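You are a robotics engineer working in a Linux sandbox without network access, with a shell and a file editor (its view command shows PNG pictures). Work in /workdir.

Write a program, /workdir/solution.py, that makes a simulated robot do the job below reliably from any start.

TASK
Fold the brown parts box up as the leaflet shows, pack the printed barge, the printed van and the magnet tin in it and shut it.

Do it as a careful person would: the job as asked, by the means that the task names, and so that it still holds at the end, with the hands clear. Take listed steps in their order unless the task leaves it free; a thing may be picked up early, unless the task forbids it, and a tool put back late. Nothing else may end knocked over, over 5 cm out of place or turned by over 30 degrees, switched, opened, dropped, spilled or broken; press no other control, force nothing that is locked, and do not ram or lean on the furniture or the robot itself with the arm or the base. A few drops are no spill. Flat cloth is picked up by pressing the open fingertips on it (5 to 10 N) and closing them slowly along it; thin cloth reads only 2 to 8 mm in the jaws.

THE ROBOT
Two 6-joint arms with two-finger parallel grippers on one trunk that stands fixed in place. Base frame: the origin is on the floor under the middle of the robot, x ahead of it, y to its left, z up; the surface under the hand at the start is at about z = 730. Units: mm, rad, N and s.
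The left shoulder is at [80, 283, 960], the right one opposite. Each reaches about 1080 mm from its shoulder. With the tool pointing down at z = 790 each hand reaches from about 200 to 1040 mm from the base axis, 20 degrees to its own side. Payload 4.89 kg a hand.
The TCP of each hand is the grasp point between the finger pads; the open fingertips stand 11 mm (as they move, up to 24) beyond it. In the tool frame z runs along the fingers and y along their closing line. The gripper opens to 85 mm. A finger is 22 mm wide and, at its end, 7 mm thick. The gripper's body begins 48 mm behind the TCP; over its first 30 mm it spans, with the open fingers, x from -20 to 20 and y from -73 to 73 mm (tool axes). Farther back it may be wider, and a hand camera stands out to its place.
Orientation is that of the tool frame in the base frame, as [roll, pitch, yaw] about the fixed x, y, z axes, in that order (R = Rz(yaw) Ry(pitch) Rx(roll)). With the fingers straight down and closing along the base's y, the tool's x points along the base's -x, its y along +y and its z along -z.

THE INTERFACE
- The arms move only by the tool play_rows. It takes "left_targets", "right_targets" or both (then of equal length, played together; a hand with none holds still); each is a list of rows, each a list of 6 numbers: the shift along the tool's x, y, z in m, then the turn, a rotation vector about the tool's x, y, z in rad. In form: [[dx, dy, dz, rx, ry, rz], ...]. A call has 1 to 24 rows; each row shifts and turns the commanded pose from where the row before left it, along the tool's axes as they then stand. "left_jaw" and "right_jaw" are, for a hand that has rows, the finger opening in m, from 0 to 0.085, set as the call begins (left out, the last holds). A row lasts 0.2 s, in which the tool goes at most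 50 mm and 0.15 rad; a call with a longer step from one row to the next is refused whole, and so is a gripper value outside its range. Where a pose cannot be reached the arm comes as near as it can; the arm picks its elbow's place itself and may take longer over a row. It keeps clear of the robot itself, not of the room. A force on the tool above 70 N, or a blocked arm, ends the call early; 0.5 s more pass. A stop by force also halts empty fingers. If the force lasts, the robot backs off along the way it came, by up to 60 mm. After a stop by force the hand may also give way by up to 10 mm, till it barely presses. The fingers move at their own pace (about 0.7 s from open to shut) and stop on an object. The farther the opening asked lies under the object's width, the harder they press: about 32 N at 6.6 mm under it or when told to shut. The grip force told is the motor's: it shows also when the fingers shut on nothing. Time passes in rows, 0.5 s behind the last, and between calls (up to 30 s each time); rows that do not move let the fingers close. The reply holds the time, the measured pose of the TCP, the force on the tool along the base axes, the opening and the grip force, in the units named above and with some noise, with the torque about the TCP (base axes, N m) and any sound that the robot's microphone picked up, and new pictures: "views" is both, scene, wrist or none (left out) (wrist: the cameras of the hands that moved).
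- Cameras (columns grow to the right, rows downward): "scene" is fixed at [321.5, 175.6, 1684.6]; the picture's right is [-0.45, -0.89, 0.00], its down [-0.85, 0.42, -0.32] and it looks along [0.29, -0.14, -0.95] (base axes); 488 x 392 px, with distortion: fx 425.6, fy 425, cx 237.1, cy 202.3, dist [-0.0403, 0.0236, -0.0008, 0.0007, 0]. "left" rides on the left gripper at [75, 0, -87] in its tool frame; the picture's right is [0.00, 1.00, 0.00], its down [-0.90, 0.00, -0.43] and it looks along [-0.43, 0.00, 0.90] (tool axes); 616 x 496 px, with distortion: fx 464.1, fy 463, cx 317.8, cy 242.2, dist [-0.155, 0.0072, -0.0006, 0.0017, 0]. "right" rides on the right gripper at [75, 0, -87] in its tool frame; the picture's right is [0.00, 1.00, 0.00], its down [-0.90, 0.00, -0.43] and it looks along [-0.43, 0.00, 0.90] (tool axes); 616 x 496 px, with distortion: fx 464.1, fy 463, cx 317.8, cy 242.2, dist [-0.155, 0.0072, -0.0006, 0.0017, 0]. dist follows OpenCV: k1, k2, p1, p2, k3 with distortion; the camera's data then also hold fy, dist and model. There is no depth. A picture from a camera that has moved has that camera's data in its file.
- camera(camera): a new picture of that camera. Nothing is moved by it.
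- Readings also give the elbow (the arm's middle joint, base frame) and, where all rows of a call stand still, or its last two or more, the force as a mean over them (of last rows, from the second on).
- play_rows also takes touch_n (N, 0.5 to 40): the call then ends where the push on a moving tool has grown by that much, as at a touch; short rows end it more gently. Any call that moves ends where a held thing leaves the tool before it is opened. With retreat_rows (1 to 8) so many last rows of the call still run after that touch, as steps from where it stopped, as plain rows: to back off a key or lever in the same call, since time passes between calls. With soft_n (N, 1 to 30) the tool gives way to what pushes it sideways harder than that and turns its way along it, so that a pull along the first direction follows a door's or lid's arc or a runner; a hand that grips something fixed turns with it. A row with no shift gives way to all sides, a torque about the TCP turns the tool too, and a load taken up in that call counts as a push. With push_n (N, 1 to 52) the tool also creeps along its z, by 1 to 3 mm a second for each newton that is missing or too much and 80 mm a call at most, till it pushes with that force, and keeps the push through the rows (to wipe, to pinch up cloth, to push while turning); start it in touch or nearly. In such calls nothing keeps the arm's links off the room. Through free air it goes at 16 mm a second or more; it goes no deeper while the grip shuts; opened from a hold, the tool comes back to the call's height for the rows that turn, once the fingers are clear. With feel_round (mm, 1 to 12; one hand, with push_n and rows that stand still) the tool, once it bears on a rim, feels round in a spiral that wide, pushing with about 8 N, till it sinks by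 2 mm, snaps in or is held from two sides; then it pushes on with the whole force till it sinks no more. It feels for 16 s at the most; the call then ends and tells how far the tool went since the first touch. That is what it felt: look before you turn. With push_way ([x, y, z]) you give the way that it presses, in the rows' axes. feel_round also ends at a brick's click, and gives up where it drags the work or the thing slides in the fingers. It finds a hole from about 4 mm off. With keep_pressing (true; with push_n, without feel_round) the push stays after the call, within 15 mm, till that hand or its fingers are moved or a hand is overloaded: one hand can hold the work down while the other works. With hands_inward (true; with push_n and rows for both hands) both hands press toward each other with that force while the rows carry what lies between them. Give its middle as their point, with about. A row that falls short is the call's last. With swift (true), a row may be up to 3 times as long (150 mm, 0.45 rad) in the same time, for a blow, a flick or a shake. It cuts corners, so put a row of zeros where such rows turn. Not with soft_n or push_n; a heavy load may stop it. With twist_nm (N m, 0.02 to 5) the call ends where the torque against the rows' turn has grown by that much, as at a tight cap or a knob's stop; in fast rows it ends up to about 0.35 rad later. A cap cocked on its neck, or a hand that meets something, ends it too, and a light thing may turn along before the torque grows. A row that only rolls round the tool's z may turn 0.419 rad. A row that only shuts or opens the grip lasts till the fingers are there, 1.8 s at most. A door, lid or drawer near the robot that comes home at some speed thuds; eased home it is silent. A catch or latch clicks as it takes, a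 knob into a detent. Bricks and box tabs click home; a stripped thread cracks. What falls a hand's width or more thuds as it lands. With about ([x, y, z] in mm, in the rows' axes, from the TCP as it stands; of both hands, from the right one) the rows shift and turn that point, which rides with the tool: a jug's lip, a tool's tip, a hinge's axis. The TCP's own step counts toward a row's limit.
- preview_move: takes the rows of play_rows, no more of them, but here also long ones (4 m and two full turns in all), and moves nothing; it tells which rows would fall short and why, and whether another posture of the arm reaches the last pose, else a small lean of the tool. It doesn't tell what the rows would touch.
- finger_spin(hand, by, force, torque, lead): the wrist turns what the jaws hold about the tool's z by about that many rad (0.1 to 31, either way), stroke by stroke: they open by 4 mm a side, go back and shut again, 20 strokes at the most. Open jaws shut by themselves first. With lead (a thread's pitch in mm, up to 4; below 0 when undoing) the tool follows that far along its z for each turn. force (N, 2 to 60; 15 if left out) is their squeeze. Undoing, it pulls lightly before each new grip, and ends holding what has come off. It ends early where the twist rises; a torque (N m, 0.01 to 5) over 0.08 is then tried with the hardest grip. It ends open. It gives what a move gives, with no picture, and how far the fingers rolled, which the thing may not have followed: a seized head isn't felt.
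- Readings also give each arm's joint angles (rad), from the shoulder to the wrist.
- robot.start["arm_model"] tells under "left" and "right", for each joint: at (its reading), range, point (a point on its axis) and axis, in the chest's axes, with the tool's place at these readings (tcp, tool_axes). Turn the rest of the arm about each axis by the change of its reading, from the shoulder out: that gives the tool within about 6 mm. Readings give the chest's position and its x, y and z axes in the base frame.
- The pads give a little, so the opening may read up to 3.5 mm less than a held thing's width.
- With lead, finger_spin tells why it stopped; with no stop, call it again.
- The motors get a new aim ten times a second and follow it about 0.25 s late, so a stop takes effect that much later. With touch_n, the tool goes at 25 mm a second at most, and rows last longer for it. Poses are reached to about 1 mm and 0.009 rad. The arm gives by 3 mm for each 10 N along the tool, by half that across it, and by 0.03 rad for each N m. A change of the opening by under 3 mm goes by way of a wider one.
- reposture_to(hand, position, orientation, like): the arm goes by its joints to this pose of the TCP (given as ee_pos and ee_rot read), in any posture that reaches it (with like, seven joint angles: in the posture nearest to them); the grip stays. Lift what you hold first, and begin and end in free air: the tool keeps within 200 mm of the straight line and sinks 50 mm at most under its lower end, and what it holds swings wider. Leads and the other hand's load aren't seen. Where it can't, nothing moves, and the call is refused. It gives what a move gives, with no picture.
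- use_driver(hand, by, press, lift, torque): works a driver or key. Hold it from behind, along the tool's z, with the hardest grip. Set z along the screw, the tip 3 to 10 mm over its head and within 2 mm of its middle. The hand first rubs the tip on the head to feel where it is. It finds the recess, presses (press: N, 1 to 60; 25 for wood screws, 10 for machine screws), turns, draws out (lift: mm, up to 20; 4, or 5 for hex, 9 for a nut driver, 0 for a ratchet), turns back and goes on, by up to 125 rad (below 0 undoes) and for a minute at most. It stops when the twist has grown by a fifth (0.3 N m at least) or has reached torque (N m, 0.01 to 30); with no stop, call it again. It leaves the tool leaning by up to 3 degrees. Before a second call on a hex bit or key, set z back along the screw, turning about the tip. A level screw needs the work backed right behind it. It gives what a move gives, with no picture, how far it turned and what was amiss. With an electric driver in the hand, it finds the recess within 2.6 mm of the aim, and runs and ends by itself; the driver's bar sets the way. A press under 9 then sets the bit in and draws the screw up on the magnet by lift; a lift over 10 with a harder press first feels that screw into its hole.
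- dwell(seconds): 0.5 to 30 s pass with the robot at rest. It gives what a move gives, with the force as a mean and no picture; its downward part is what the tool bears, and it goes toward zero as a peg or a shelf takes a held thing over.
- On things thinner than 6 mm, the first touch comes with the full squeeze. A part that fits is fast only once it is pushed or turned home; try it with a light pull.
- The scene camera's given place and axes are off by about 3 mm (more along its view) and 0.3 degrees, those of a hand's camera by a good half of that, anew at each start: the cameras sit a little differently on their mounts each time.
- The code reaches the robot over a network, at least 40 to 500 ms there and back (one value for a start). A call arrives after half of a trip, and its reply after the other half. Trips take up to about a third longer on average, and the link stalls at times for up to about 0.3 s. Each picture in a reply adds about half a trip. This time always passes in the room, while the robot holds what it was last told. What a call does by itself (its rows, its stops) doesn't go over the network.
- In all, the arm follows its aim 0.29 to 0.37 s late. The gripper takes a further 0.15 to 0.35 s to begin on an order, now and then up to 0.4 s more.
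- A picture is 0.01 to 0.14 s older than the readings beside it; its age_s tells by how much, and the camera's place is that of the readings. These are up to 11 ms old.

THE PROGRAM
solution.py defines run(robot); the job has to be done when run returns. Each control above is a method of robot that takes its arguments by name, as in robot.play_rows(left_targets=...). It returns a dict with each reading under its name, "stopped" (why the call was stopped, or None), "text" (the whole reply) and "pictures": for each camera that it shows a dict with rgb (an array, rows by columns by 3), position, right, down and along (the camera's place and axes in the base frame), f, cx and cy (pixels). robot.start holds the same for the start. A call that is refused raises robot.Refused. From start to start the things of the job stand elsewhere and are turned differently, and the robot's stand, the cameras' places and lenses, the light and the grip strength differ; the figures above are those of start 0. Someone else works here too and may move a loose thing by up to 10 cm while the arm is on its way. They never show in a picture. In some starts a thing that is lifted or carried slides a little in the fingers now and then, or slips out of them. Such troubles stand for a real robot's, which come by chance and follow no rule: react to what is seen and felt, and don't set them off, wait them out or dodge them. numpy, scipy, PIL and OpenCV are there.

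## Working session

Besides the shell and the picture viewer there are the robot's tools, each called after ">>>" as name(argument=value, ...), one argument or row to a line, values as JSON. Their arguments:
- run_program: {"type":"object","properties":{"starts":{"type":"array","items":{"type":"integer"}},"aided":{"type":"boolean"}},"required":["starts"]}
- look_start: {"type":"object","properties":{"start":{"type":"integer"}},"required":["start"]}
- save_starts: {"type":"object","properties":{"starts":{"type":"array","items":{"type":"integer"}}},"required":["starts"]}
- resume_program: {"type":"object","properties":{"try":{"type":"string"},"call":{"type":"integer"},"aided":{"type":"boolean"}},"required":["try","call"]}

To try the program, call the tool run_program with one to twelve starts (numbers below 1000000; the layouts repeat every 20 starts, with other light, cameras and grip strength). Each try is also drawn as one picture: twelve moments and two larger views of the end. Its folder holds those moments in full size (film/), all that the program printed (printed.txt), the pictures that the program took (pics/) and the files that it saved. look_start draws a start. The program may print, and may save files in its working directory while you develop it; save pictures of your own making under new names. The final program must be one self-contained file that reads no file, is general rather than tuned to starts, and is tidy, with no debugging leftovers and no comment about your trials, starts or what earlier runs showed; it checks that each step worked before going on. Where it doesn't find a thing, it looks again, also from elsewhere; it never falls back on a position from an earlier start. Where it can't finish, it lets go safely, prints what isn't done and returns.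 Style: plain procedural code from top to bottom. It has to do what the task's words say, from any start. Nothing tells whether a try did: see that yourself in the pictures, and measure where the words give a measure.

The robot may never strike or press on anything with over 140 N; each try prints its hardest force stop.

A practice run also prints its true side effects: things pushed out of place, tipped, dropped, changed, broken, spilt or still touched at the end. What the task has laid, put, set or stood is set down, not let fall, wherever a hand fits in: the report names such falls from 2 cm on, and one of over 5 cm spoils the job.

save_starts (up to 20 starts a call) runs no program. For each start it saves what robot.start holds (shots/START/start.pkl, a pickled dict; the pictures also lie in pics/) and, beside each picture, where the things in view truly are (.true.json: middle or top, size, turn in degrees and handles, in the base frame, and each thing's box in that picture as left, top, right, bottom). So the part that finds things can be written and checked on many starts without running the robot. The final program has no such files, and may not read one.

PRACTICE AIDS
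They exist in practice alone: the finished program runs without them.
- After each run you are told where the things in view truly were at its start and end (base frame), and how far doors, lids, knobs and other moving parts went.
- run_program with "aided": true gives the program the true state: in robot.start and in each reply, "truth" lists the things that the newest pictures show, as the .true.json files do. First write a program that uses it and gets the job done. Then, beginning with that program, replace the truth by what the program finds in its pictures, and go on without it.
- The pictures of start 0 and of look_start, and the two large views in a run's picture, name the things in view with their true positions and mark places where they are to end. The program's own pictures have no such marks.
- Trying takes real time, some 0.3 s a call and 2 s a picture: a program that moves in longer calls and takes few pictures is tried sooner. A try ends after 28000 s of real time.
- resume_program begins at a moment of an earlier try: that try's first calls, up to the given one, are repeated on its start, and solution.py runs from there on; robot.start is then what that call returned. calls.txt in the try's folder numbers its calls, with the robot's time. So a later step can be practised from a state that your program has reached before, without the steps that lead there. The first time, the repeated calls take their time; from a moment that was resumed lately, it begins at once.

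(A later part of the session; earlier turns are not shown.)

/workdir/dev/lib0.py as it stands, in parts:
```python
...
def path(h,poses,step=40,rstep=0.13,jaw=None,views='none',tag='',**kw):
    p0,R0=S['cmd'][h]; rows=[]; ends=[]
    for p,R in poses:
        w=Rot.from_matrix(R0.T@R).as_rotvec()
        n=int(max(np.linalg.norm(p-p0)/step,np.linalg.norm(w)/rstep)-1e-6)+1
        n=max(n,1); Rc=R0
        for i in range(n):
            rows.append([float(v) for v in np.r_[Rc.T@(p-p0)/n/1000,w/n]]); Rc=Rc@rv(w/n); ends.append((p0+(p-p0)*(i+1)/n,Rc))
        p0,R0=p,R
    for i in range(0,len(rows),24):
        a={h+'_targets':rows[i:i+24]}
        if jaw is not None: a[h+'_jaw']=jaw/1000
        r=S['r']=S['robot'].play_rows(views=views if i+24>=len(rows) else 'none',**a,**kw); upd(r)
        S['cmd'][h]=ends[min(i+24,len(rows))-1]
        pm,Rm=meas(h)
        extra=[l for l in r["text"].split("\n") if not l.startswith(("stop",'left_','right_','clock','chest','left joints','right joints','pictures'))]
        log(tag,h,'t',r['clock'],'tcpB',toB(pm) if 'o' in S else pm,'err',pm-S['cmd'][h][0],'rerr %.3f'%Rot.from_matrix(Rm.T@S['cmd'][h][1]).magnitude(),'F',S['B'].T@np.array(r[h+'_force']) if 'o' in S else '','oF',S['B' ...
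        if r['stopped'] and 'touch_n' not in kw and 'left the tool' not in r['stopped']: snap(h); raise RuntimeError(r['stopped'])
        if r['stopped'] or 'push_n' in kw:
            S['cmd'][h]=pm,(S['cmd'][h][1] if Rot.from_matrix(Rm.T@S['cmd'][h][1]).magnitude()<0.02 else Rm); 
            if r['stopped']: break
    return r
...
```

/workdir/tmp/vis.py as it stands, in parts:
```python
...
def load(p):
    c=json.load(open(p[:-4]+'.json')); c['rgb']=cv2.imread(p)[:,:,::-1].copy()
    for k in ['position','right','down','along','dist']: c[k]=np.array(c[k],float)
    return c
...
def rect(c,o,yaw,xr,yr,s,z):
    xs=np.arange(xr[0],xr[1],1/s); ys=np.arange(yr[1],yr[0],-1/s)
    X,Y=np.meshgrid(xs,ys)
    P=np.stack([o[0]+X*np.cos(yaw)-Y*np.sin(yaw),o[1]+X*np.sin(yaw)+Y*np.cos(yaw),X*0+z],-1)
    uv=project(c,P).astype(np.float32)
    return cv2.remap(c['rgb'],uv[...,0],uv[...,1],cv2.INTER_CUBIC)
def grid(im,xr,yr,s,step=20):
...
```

View /workdir/start0/pics/000_scene.png

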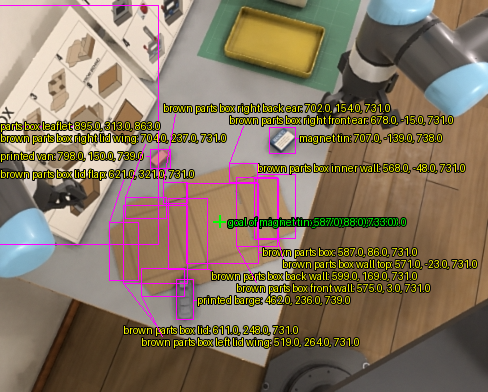

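```bash
cd /workdir; cat tmp/vis.py tmp/lay.py tmp/mo.py tmp/L.sh; ls shots/0 shots/0/pics; python3 -c "
import pickle,json
s=pickle.load(open('shots/0/start.pkl','rb'))
print(s['arm_model']); print(s['text'])
"; cat shots/0/pics/*scene.true.json | python3 -c "
import json,sys
d=json.load(sys.stdin)
for t in (d if isinstance(d,list) else d['things']): print(t)"
```

```text
import numpy as np, cv2, json
def load(p):
    c=json.load(open(p[:-4]+'.json')); c['rgb']=cv2.imread(p)[:,:,::-1].copy()
    for k in ['position','right','down','along','dist']: c[k]=np.array(c[k],float)
    return c
def project(c,P):
    P=np.asarray(P,float); d=P-c['position']
    z=d@c['along']; x=d@c['right']/z; y=d@c['down']/z
    k1,k2,p1,p2,k3=c['dist']; r2=x*x+y*y
    f=1+k1*r2+k2*r2*r2+k3*r2**3
    u=(x*f+2*p1*x*y+p2*(r2+2*x*x))*c['f']+c['cx']; v=(y*f+p1*(r2+2*y*y)+2*p2*x*y)*c['fy']+c['cy']
    bad=(z<=0)|(r2>1.3)
    return np.stack([np.where(bad,-99,u),np.where(bad,-99,v)],-1)
def rect(c,o,yaw,xr,yr,s,z):
    xs=np.arange(xr[0],xr[1],1/s); ys=np.arange(yr[1],yr[0],-1/s)
    X,Y=np.meshgrid(xs,ys)
    P=np.stack([o[0]+X*np.cos(yaw)-Y*np.sin(yaw),o[1]+X*np.sin(yaw)+Y*np.cos(yaw),X*0+z],-1)
    uv=project(c,P).astype(np.float32)
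    return cv2.remap(c['rgb'],uv[...,0],uv[...,1],cv2.INTER_CUBIC)
def grid(im,xr,yr,s,step=20):
    im=im.copy()
    for x in range(int(np.ceil(xr[0]/step))*step,xr[1],step):
        for y in range(int(np.ceil(yr[0]/step))*step,yr[1],step):
            cv2.circle(im,(int((x-xr[0])*s),int((yr[1]-y)*s)),1,(255,0,0),-1)
        cv2.putText(im,str(x),(int((x-xr[0])*s)-10,12),0,0.4,(0,0,255),1)
    for y in range(int(np.ceil(yr[0]/step))*step,yr[1],step):
        cv2.putText(im,str(y),(0,int((yr[1]-y)*s)+4),0,0.4,(0,0,255),1)
    return im
import sys; sys.path.insert(0,'tmp')
from vis import *
ims=[]
for k in range(20):
    c=load(f'shots/{k}/pics/000_scene.png')
    im=rect(c,[0,0],-np.pi/2,(-620,680),(50,1150),0.26,730)[:,:,::-1].copy()
    P=lambda x,y:(int((-y+620)*.26),int((1150-x)*.26))
    t=json.load(open(f'shots/{k}/pics/000_scene.true.json'))
    t=t['things'] if isinstance(t,dict) else t
    for th in t:
        if th['name']=='parts box leaflet':
            a=np.radians(th['yaw']); R=np.array([[np.cos(a),-np.sin(a)],[np.sin(a),np.cos(a)]]); s=th['size']
            q=[P(*(np.array(th['centre'][:2])+R@[i*s[0]/2,j*s[1]/2])) for i,j in [(1,1),(1,-1),(-1,-1),(-1,1)]]
            cv2.polylines(im,[np.array(q)],True,(0,0,255),1)
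        if th['name'] in('printed barge','printed van','magnet tin'): cv2.circle(im,P(*th['centre'][:2]),9,(0,255,255),1)
    cv2.circle(im,P(550,0),2,(255,0,0),-1)
    cv2.putText(im,str(k),(3,14),0,0.5,(255,255,255),2); ims.append(im)
cv2.imwrite('tmp/a.png',np.vstack([np.hstack(ims[i:i+5]) for i in range(0,20,5)]))
import sys,glob,cv2,numpy as np
# mo.py run cam from to cols scale
run=sorted(glob.glob(f'runs/{sys.argv[1]}*'))[-1]; cam=sys.argv[2]
f=[x for x in sorted(glob.glob(f'{run}/pics/*{cam}.png')) if '/000_' not in x]
a=int(sys.argv[3]); b=int(sys.argv[4]); f=f[a:(b if b else None)]; cols=int(sys.argv[5]); sc=float(sys.argv[6])
ims=[]
for x in f:
    i=cv2.resize(cv2.imread(x),(int(616*sc),int(496*sc)),interpolation=cv2.INTER_AREA); cv2.putText(i,x.split('/')[-1][:-4],(4,16),0,0.5,(0,0,255),1); ims.append(i)
while len(ims)%cols: ims.append(ims[0]*0)
cv2.imwrite('tmp/a.png',np.vstack([np.hstack(ims[i:i+cols]) for i in range(0,len(ims),cols)]))
d=$(ls -d runs/* | tail -1); echo $d; grep -v -E '^ (left|right) t.*stop None$' $d/log.txt | sed -E -e 's/stop stopped in row ([0-9]*) \([a-z]* hand\): the force on the tool changed.*/TOUCH \1/' -e 's/stop None//' -e 's/ [a-z]+=-?0\b//g' -e 's/rerr 0.00[0-9] //' -e 's/op 0.[01]//' -e 's/err \[[^]]*\]//' -e 's/ +/ /g' -e 's/ (left|right) t [0-9.]+ tcpB//' | cut -c1-${1:-220}
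shots/0:
pics
start.pkl

shots/0/pics:
000_left.json
000_left.png
000_left.true.json
000_right.json
000_right.png
000_right.true.json
000_scene.json
000_scene.png
000_scene.true.json
{'left': {'at': [-0.14521, 0.3187, 0.0, 1.66539, 1.98409, 1.57062, -0.14521], 'range': [[-2.96706, 2.96706], [-1.65806, 1.95477], [0.0, 0.0], [0.03491, 2.86234], [-1.15192, 4.76475], [-2.96706, 2.96706], [-3.05433, 3.05433]], 'point': [[60.0, 420.0, 0.0], [80.0, 283.5, 0.0], [80.0, 283.5, 0.0], [192.8, 432.3, 403.6], [548.0, 484.3, 246.2], [566.4, 358.6, 246.2], [665.3, 373.1, 146.1]], 'axis': [[0.0, 0.0, -1.0], [-0.1447, 0.9895, 0.0], [0.0, 0.0, 0.0], [-0.1447, 0.9895, 0.0], [0.1447, -0.9895, 0.0], [0.9895, 0.1447, -0.0001], [0.0001, 0.0001, 1.0]], 'slides': [False, False, False, False, False, False, False], 'tcp': [665.3, 373.1, 4.1], 'tool_axes': [[-1.0, -0.0001, 0.0001], [-0.0001, 1.0, -0.0001], [-0.0001, -0.0001, -1.0]]}, 'right': {'at': [0.15376, 0.25674, 0.0, 1.69908, 1.95582, 1.57062, 0.15376], 'range': [[-2.96706, 2.96706], [-1.65806, 1.95477], [0.0, 0.0], [0.03491, 2.86234], [-1.15192, 4.76475], [-2.96706, 2.96706], [-3.05433, 3.05433]], 'point': [[60.0, -420.0, 0.0], [38.9, -283.6, 0.0], [38.9, -283.6, 0.0], [165.6, -396.6, 411.1], [524.6, -340.9, 263.9], [505.2, -215.4, 263.9], [604.0, -200.1, 163.9]], 'axis': [[0.0, 0.0, 1.0], [-0.1531, 0.9882, 0.0], [0.0, 0.0, 0.0], [-0.1531, 0.9882, 0.0], [0.1531, -0.9882, 0.0], [-0.9882, -0.1531, -0.0001], [0.0001, 0.0002, -1.0]], 'slides': [False, False, False, False, False, False, False], 'tcp': [604.0, -200.1, 21.8], 'tool_axes': [[-1.0, 0.0001, -0.0001], [0.0001, 1.0, 0.0002], [0.0001, 0.0002, -1.0]]}}
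clock: 0.0
left_ee_pos: [665.1, 373.1, 964.2]
left_ee_rot: [-3.141, 0.0, 3.141]
left_force: [-0.3, 0.0, 0.0]
left_wrist_torque: [0.05, 0.01, 0.02]
left_opening: 85.4
left_grasp_force: 0.0
left_joint angles: [-0.145, 0.319, 0.0, 1.665, 1.984, 1.571, -0.145]
left_elbow: [195.7, 433.0, 1363.9]
right_ee_pos: [603.9, -200.0, 982.0]
right_ee_rot: [3.141, 0.0, -3.141]
right_force: [-1.2, -0.6, 0.5]
right_wrist_torque: [0.01, 0.02, -0.02]
right_opening: 85.2
right_grasp_force: 0.1
right_joint angles: [0.154, 0.257, 0.0, 1.698, 1.957, 1.571, 0.154]
right_elbow: [163.3, -396.9, 1372.8]
chest position: [-0.0, 0.2, 960.1]
chest axes: [[1.0, 0.0, 0.0], [0.0, 1.0, 0.0], [0.0, 0.0, 1.0]]
{'name': 'brown parts box', 'centre': [587.0, 86.0, 731.0], 'size': [163.0, 123.0, 3.0], 'yaw': -8.0, 'tilt': 0, 'foot_top_z': [730.0, 733.0], 'box': [186, 183, 258, 263]}
{'name': 'printed barge', 'centre': [462.0, 236.0, 739.0], 'size': [86.0, 31.0, 18.0], 'yaw': 159.0, 'tilt': 0, 'foot_top_z': [730.0, 749.0], 'box': [176, 279, 193, 319]}
{'name': 'brown parts box inside', 'top': [587.0, 88.0, 733.0], 'size': [136.0, 86.0], 'yaw': -8.0}
{'name': 'printed van', 'centre': [798.0, 150.0, 739.0], 'size': [48.0, 24.0, 19.0], 'yaw': -70.0, 'tilt': 0, 'foot_top_z': [730.0, 749.0], 'box': [150, 149, 170, 168]}
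{'name': 'magnet tin', 'centre': [707.0, -139.0, 738.0], 'size': [54.0, 40.0, 17.0], 'yaw': -70.0, 'tilt': 0, 'foot_top_z': [730.0, 747.0], 'box': [269, 127, 295, 153]}
{'name': 'brown parts box lid flap', 'centre': [621.0, 321.0, 731.0], 'handles': [[623.0, 332.0, 731.0]], 'moves': 'turns', 'axis': [0.99, -0.14, 0.0], 'pivot': [619.0, 303.0, 731.0], 'now': 0.0, 'shut_open': [90.0, 0.0], 'box': [109, 222, 138, 280]}
{'name': 'brown parts box lid', 'centre': [611.0, 248.0, 731.0], 'moves': 'turns', 'axis': [0.99, -0.14, 0.0], 'pivot': [603.0, 192.0, 731.0], 'now': -0.0, 'shut_open': [90.0, 0.0], 'box': [123, 205, 187, 283]}
{'name': 'brown parts box right lid wing', 'centre': [704.0, 237.0, 731.0], 'handles': [[717.0, 245.0, 731.0]], 'moves': 'turns', 'axis': [-0.14, -0.99, 0.0], 'pivot': [687.0, 237.0, 731.0], 'now': 0.0, 'shut_open': [90.0, 0.0], 'box': [125, 197, 166, 218]}
{'name': 'parts box leaflet', 'centre': [895.0, 313.0, 863.0], 'size': [420.0, 193.0, 265.0], 'yaw': -49.0, 'tilt': 0, 'foot_top_z': [730.0, 995.0], 'box': [-13, 5, 158, 244]}
{'name': 'brown parts box inner wall', 'centre': [568.0, -48.0, 731.0], 'handles': [[566.0, -62.0, 731.0]], 'moves': 'turns', 'axis': [-0.99, 0.14, 0.0], 'pivot': [571.0, -26.0, 731.0], 'now': -0.0, 'shut_open': [90.0, 0.0], 'box': [257, 174, 295, 238]}
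{'name': 'brown parts box left lid wing', 'centre': [519.0, 264.0, 731.0], 'handles': [[508.0, 276.0, 731.0]], 'moves': 'turns', 'axis': [0.14, 0.99, 0.0], 'pivot': [535.0, 259.0, 731.0], 'now': 0.0, 'shut_open': [90.0, 0.0], 'box': [141, 268, 184, 296]}
{'name': 'brown parts box wall top', 'centre': [571.0, -23.0, 731.0], 'moves': 'turns', 'axis': [-0.99, 0.14, 0.0], 'pivot': [572.0, -19.0, 731.0], 'now': -0.0, 'shut_open': [90.0, 0.0], 'box': [254, 178, 278, 239]}
{'name': 'brown parts box back wall', 'centre': [599.0, 169.0, 731.0], 'moves': 'turns', 'axis': [0.99, -0.14, 0.0], 'pivot': [596.0, 147.0, 731.0], 'now': 0.0, 'shut_open': [90.0, 0.0], 'box': [168, 198, 207, 269]}
{'name': 'brown parts box right front ear', 'centre': [678.0, -15.0, 731.0], 'handles': [[670.0, -36.0, 731.0]], 'moves': 'turns', 'axis': [-0.99, 0.14, 0.0], 'pivot': [682.0, 13.0, 731.0], 'now': -0.0, 'shut_open': [90.0, 0.0], 'box': [229, 163, 257, 182]}
{'name': 'brown parts box right back ear', 'centre': [702.0, 154.0, 731.0], 'handles': [[701.0, 173.0, 731.0]], 'moves': 'turns', 'axis': [0.99, -0.14, 0.0], 'pivot': [699.0, 129.0, 731.0], 'now': 0.0, 'shut_open': [90.0, 0.0], 'box': [163, 182, 187, 203]}
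{'name': 'brown parts box front wall', 'centre': [575.0, 3.0, 731.0], 'moves': 'turns', 'axis': [-0.99, 0.14, 0.0], 'pivot': [578.0, 25.0, 731.0], 'now': -0.0, 'shut_open': [90.0, 0.0], 'box': [236, 177, 277, 246]}
```

```bash
cd /workdir; python3 tmp/lay.py; python3 - <<'E'
import cv2,numpy as np
ims=[cv2.imread(f'shots/{k}/pics/000_scene.png') for k in range(20)]
ims=[cv2.putText(cv2.resize(i,(390,313),interpolation=cv2.INTER_AREA),str(k),(3,18),0,.6,(0,0,255),2) for k,i in enumerate(ims)]
cv2.imwrite('tmp/b.png',np.vstack([np.hstack(ims[i:i+5]) for i in range(0,20,5)]))
E
```

```text
(no output)
```

View /workdir/tmp/a.png

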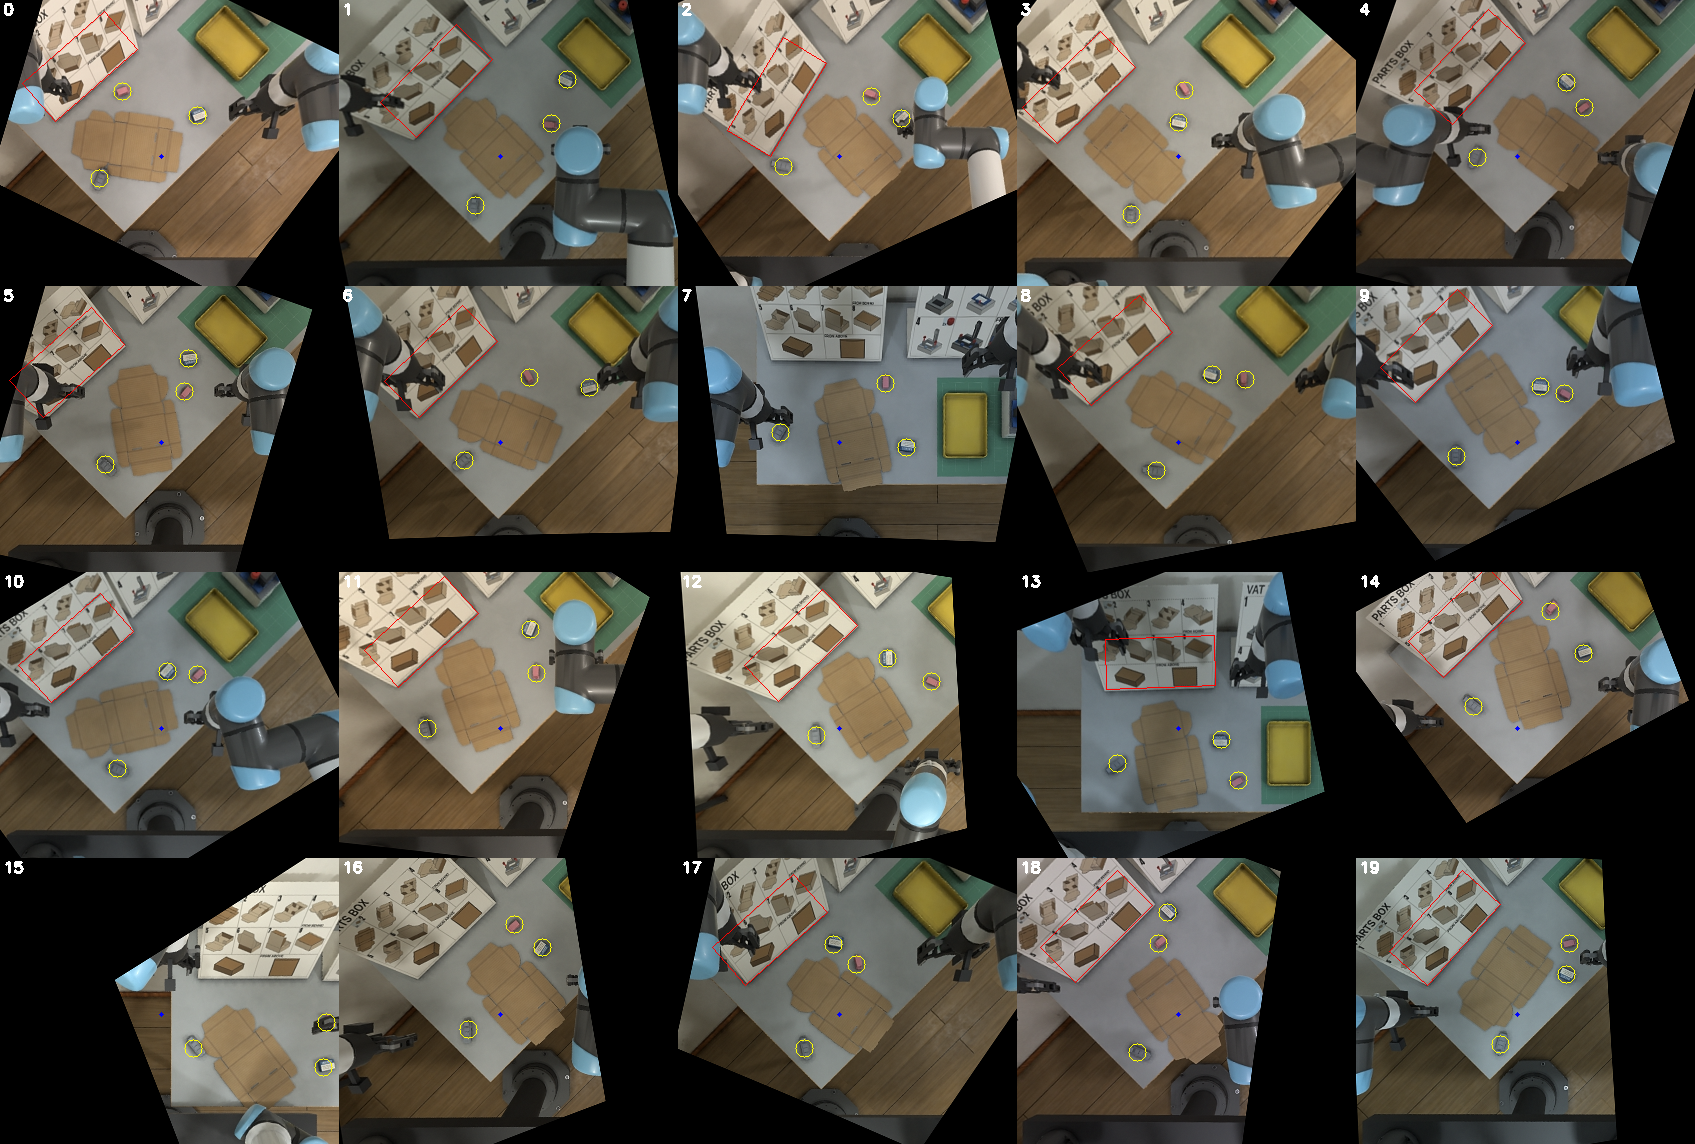

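View /workdir/tmp/b.png

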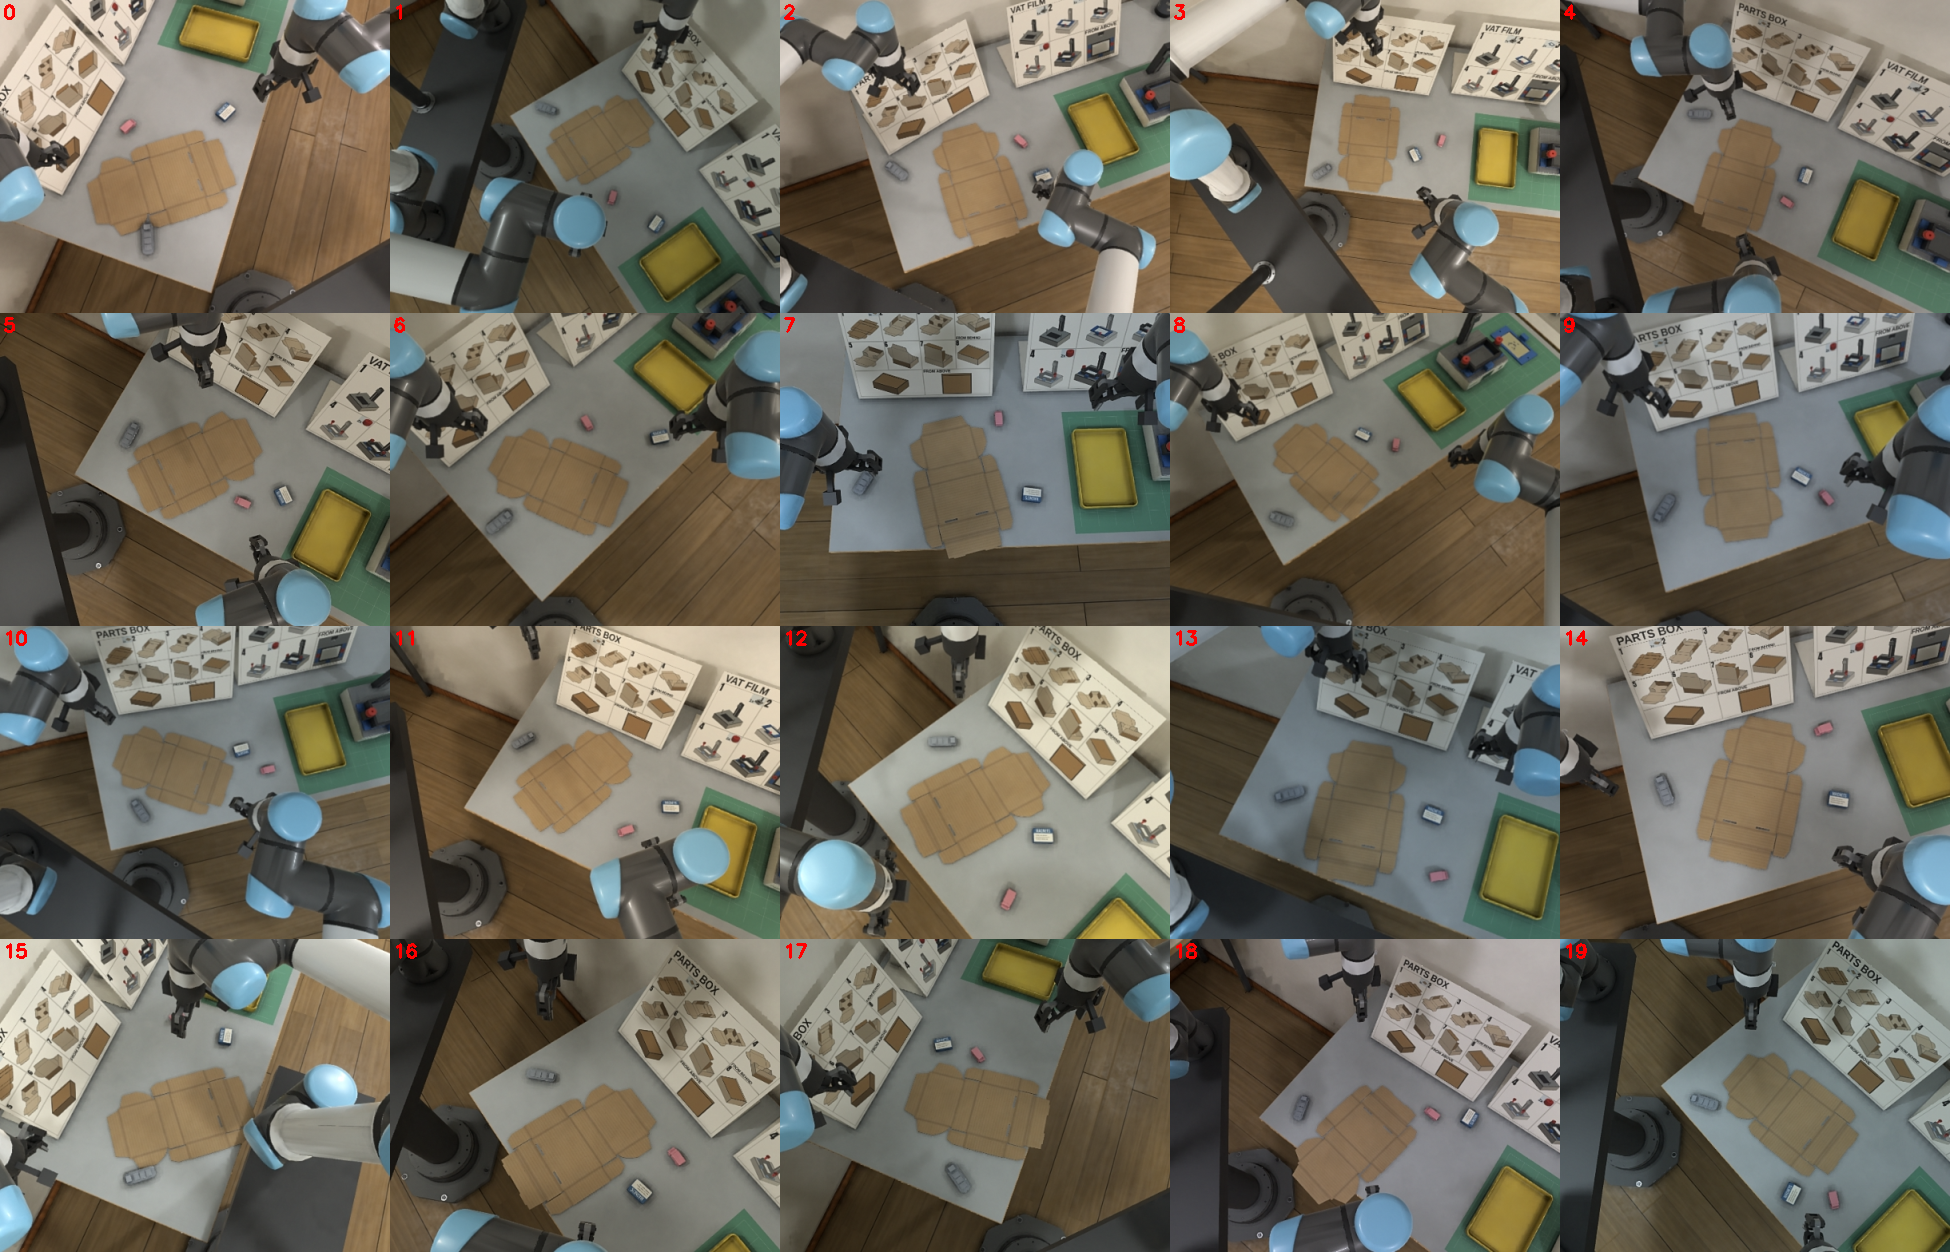

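```bash
cd /workdir; python3 - <<'E'
import sys; sys.path.insert(0,'tmp')
from vis import *
import pickle,glob
for k in range(20):
    s=pickle.load(open(f'shots/{k}/start.pkl','rb'))
    print(k,s['arm_model']['left']['point'][0],s['chest position'],np.round(s['pictures']['scene']['position']),end=' | ')
ims=[]
for k in (1,3,10):
    c=load(f'shots/{k}/pics/000_scene.png')
    ims.append(grid(rect(c,[0,0],0,(-200,400),(-600,600),0.5,797),(-200,400),(-600,600),0.5,100)[:,:,::-1])
a=np.hstack(ims)
# item close-ups from wrist cameras
cr=[]
for f in sorted(glob.glob('shots/*/pics/000_[lr]*.true.json')):
    t=json.load(open(f)); t=t['things'] if isinstance(t,dict) else t
    for th in t:
        if th['name'] in('printed barge','printed van','magnet tin'):
            c=load(f.replace('.true.json','.png'))
            cr.append((th['name'],rect(c,th['centre'],np.radians(th['yaw']),(-60,60),(-40,40),1.5,740)[:,:,::-1]))
print([n for n,_ in cr])
cr=[i for n,i in sorted(cr,key=lambda x:x[0])]
while len(cr)%5: cr.append(cr[0]*0)
b=np.vstack([np.hstack(cr[i:i+5]) for i in range(0,len(cr),5)])
cv2.imwrite('tmp/a.png',np.vstack([a,b]))
E
```

```text
0 [60.0, 420.0, 0.0] [-0.0, 0.2, 960.1] [ 322.  176. 1685.] | 1 [60.0, 420.0, 0.0] [-0.1, 0.1, 959.9] [ 580. -332. 1742.] | 2 [60.0, 420.0, 0.0] [0.1, -0.1, 960.0] [ 192. -198. 2042.] | 3 [60.0, 420.0, 0.0] [-0.0, -0.1, 960.0] [ 419.   47. 1763.] | 4 [60.0, 420.0, 0.0] [-0.0, -0.1, 960.1] [ 610. -218. 1723.] | 5 [60.0, 420.0, 0.0] [-0.0, 0.1, 959.9] [ 578.  -64. 1741.] | 6 [60.0, 420.0, 0.0] [0.1, -0.1, 959.9] [ 346.  -95. 1739.] | 7 [60.0, 420.0, 0.0] [0.1, -0.3, 959.9] [ 302.  -73. 1729.] | 8 [60.0, 420.0, 0.0] [0.1, -0.0, 959.9] [ 332. -199. 1690.] | 9 [60.0, 420.0, 0.0] [-0.0, -0.1, 960.0] [ 387.  -98. 1652.] | 10 [60.0, 420.0, 0.0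] [-0.2, -0.1, 960.1] [ 4.480e+02 -1.000e+00  1.733e+03] | 11 [60.0, 420.0, 0.0] [0.1, 0.1, 960.1] [ 551. -305. 1676.] | 12 [60.0, 420.0, 0.0] [-0.0, -0.0, 960.0] [ 635. -430. 1648.] | 13 [60.0, 420.0, 0.0] [-0.1, 0.1, 959.9] [ 162.  -74. 1718.] | 14 [60.0, 420.0, 0.0] [0.0, 0.0, 959.8] [ 532. -156. 1724.] | 15 [60.0, 420.0, 0.0] [0.0, -0.0, 959.9] [ 243.  -34. 1694.] | 16 [60.0, 420.0, 0.0] [0.1, -0.1, 959.9] [ 672. -320. 1664.] | 17 [60.0, 420.0, 0.0] [-0.1, -0.1, 960.1] [ 308.  144. 1674.] | 18 [60.0, 420.0, 0.0] [-0.2, -0.2, 959.9] [ 546. -230. 1722.] | 19 [60.0, 420.0, 0.0] [-0.1, -0.1, 959.8] [ 583. -148. 1734.] | ['printed barge', 'printed van', 'magnet tin', 'printed barge', 'printed van', 'magnet tin', 'printed barge', 'printed van', 'magnet tin', 'printed barge', 'printed van', 'magnet tin', 'printed barge', 'printed van', 'magnet tin', 'printed barge', 'printed van', 'magnet tin', 'printed barge', 'printed van', 'magnet tin', 'printed barge', 'printed van', 'magnet tin', 'printed barge', 'printed van', 'magnet tin', 'printed barge', 'printed van', 'magnet tin', 'printed barge', 'printed van', 'magnet tin', 'printed barge', 'printed van', 'magnet tin', 'printed barge', 'printed van', 'magnet tin', 'printed barge', 'printed van', 'magnet tin', 'printed barge', 'printed van', 'magnet tin', 'printed barge', 'printed van', 'magnet tin', 'printed barge', 'printed van', 'magnet tin', 'printed barge', 'printed van', 'magnet tin', 'printed barge', 'printed van', 'magnet tin', 'printed barge', 'printed van', 'magnet tin', 'printed barge', 'printed van', 'magnet tin', 'printed barge', 'printed van', 'magnet tin', 'printed barge', 'printed van', 'magnet tin', 'printed barge', 'printed van', 'magnet tin', 'printed barge', 'printed van', 'magnet tin', 'printed barge', 'printed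 van', 'magnet tin', 'printed barge', 'printed van', 'magnet tin', 'printed barge', 'printed van', 'magnet tin', 'printed barge', 'printed van', 'magnet tin', 'printed barge', 'printed van', 'magnet tin', 'printed barge', 'printed van', 'magnet tin', 'printed barge', 'printed van', 'magnet tin', 'printed barge', 'printed van', 'magnet tin', 'printed barge', 'printed van', 'magnet tin', 'printed barge', 'printed van', 'magnet tin', 'printed barge', 'printed van', 'magnet tin', 'printed barge', 'printed van', 'magnet tin', 'printed barge', 'printed van', 'magnet tin', 'printed barge', 'printed van', 'magnet tin', 'printed barge', 'printed van', 'magnet tin']
```

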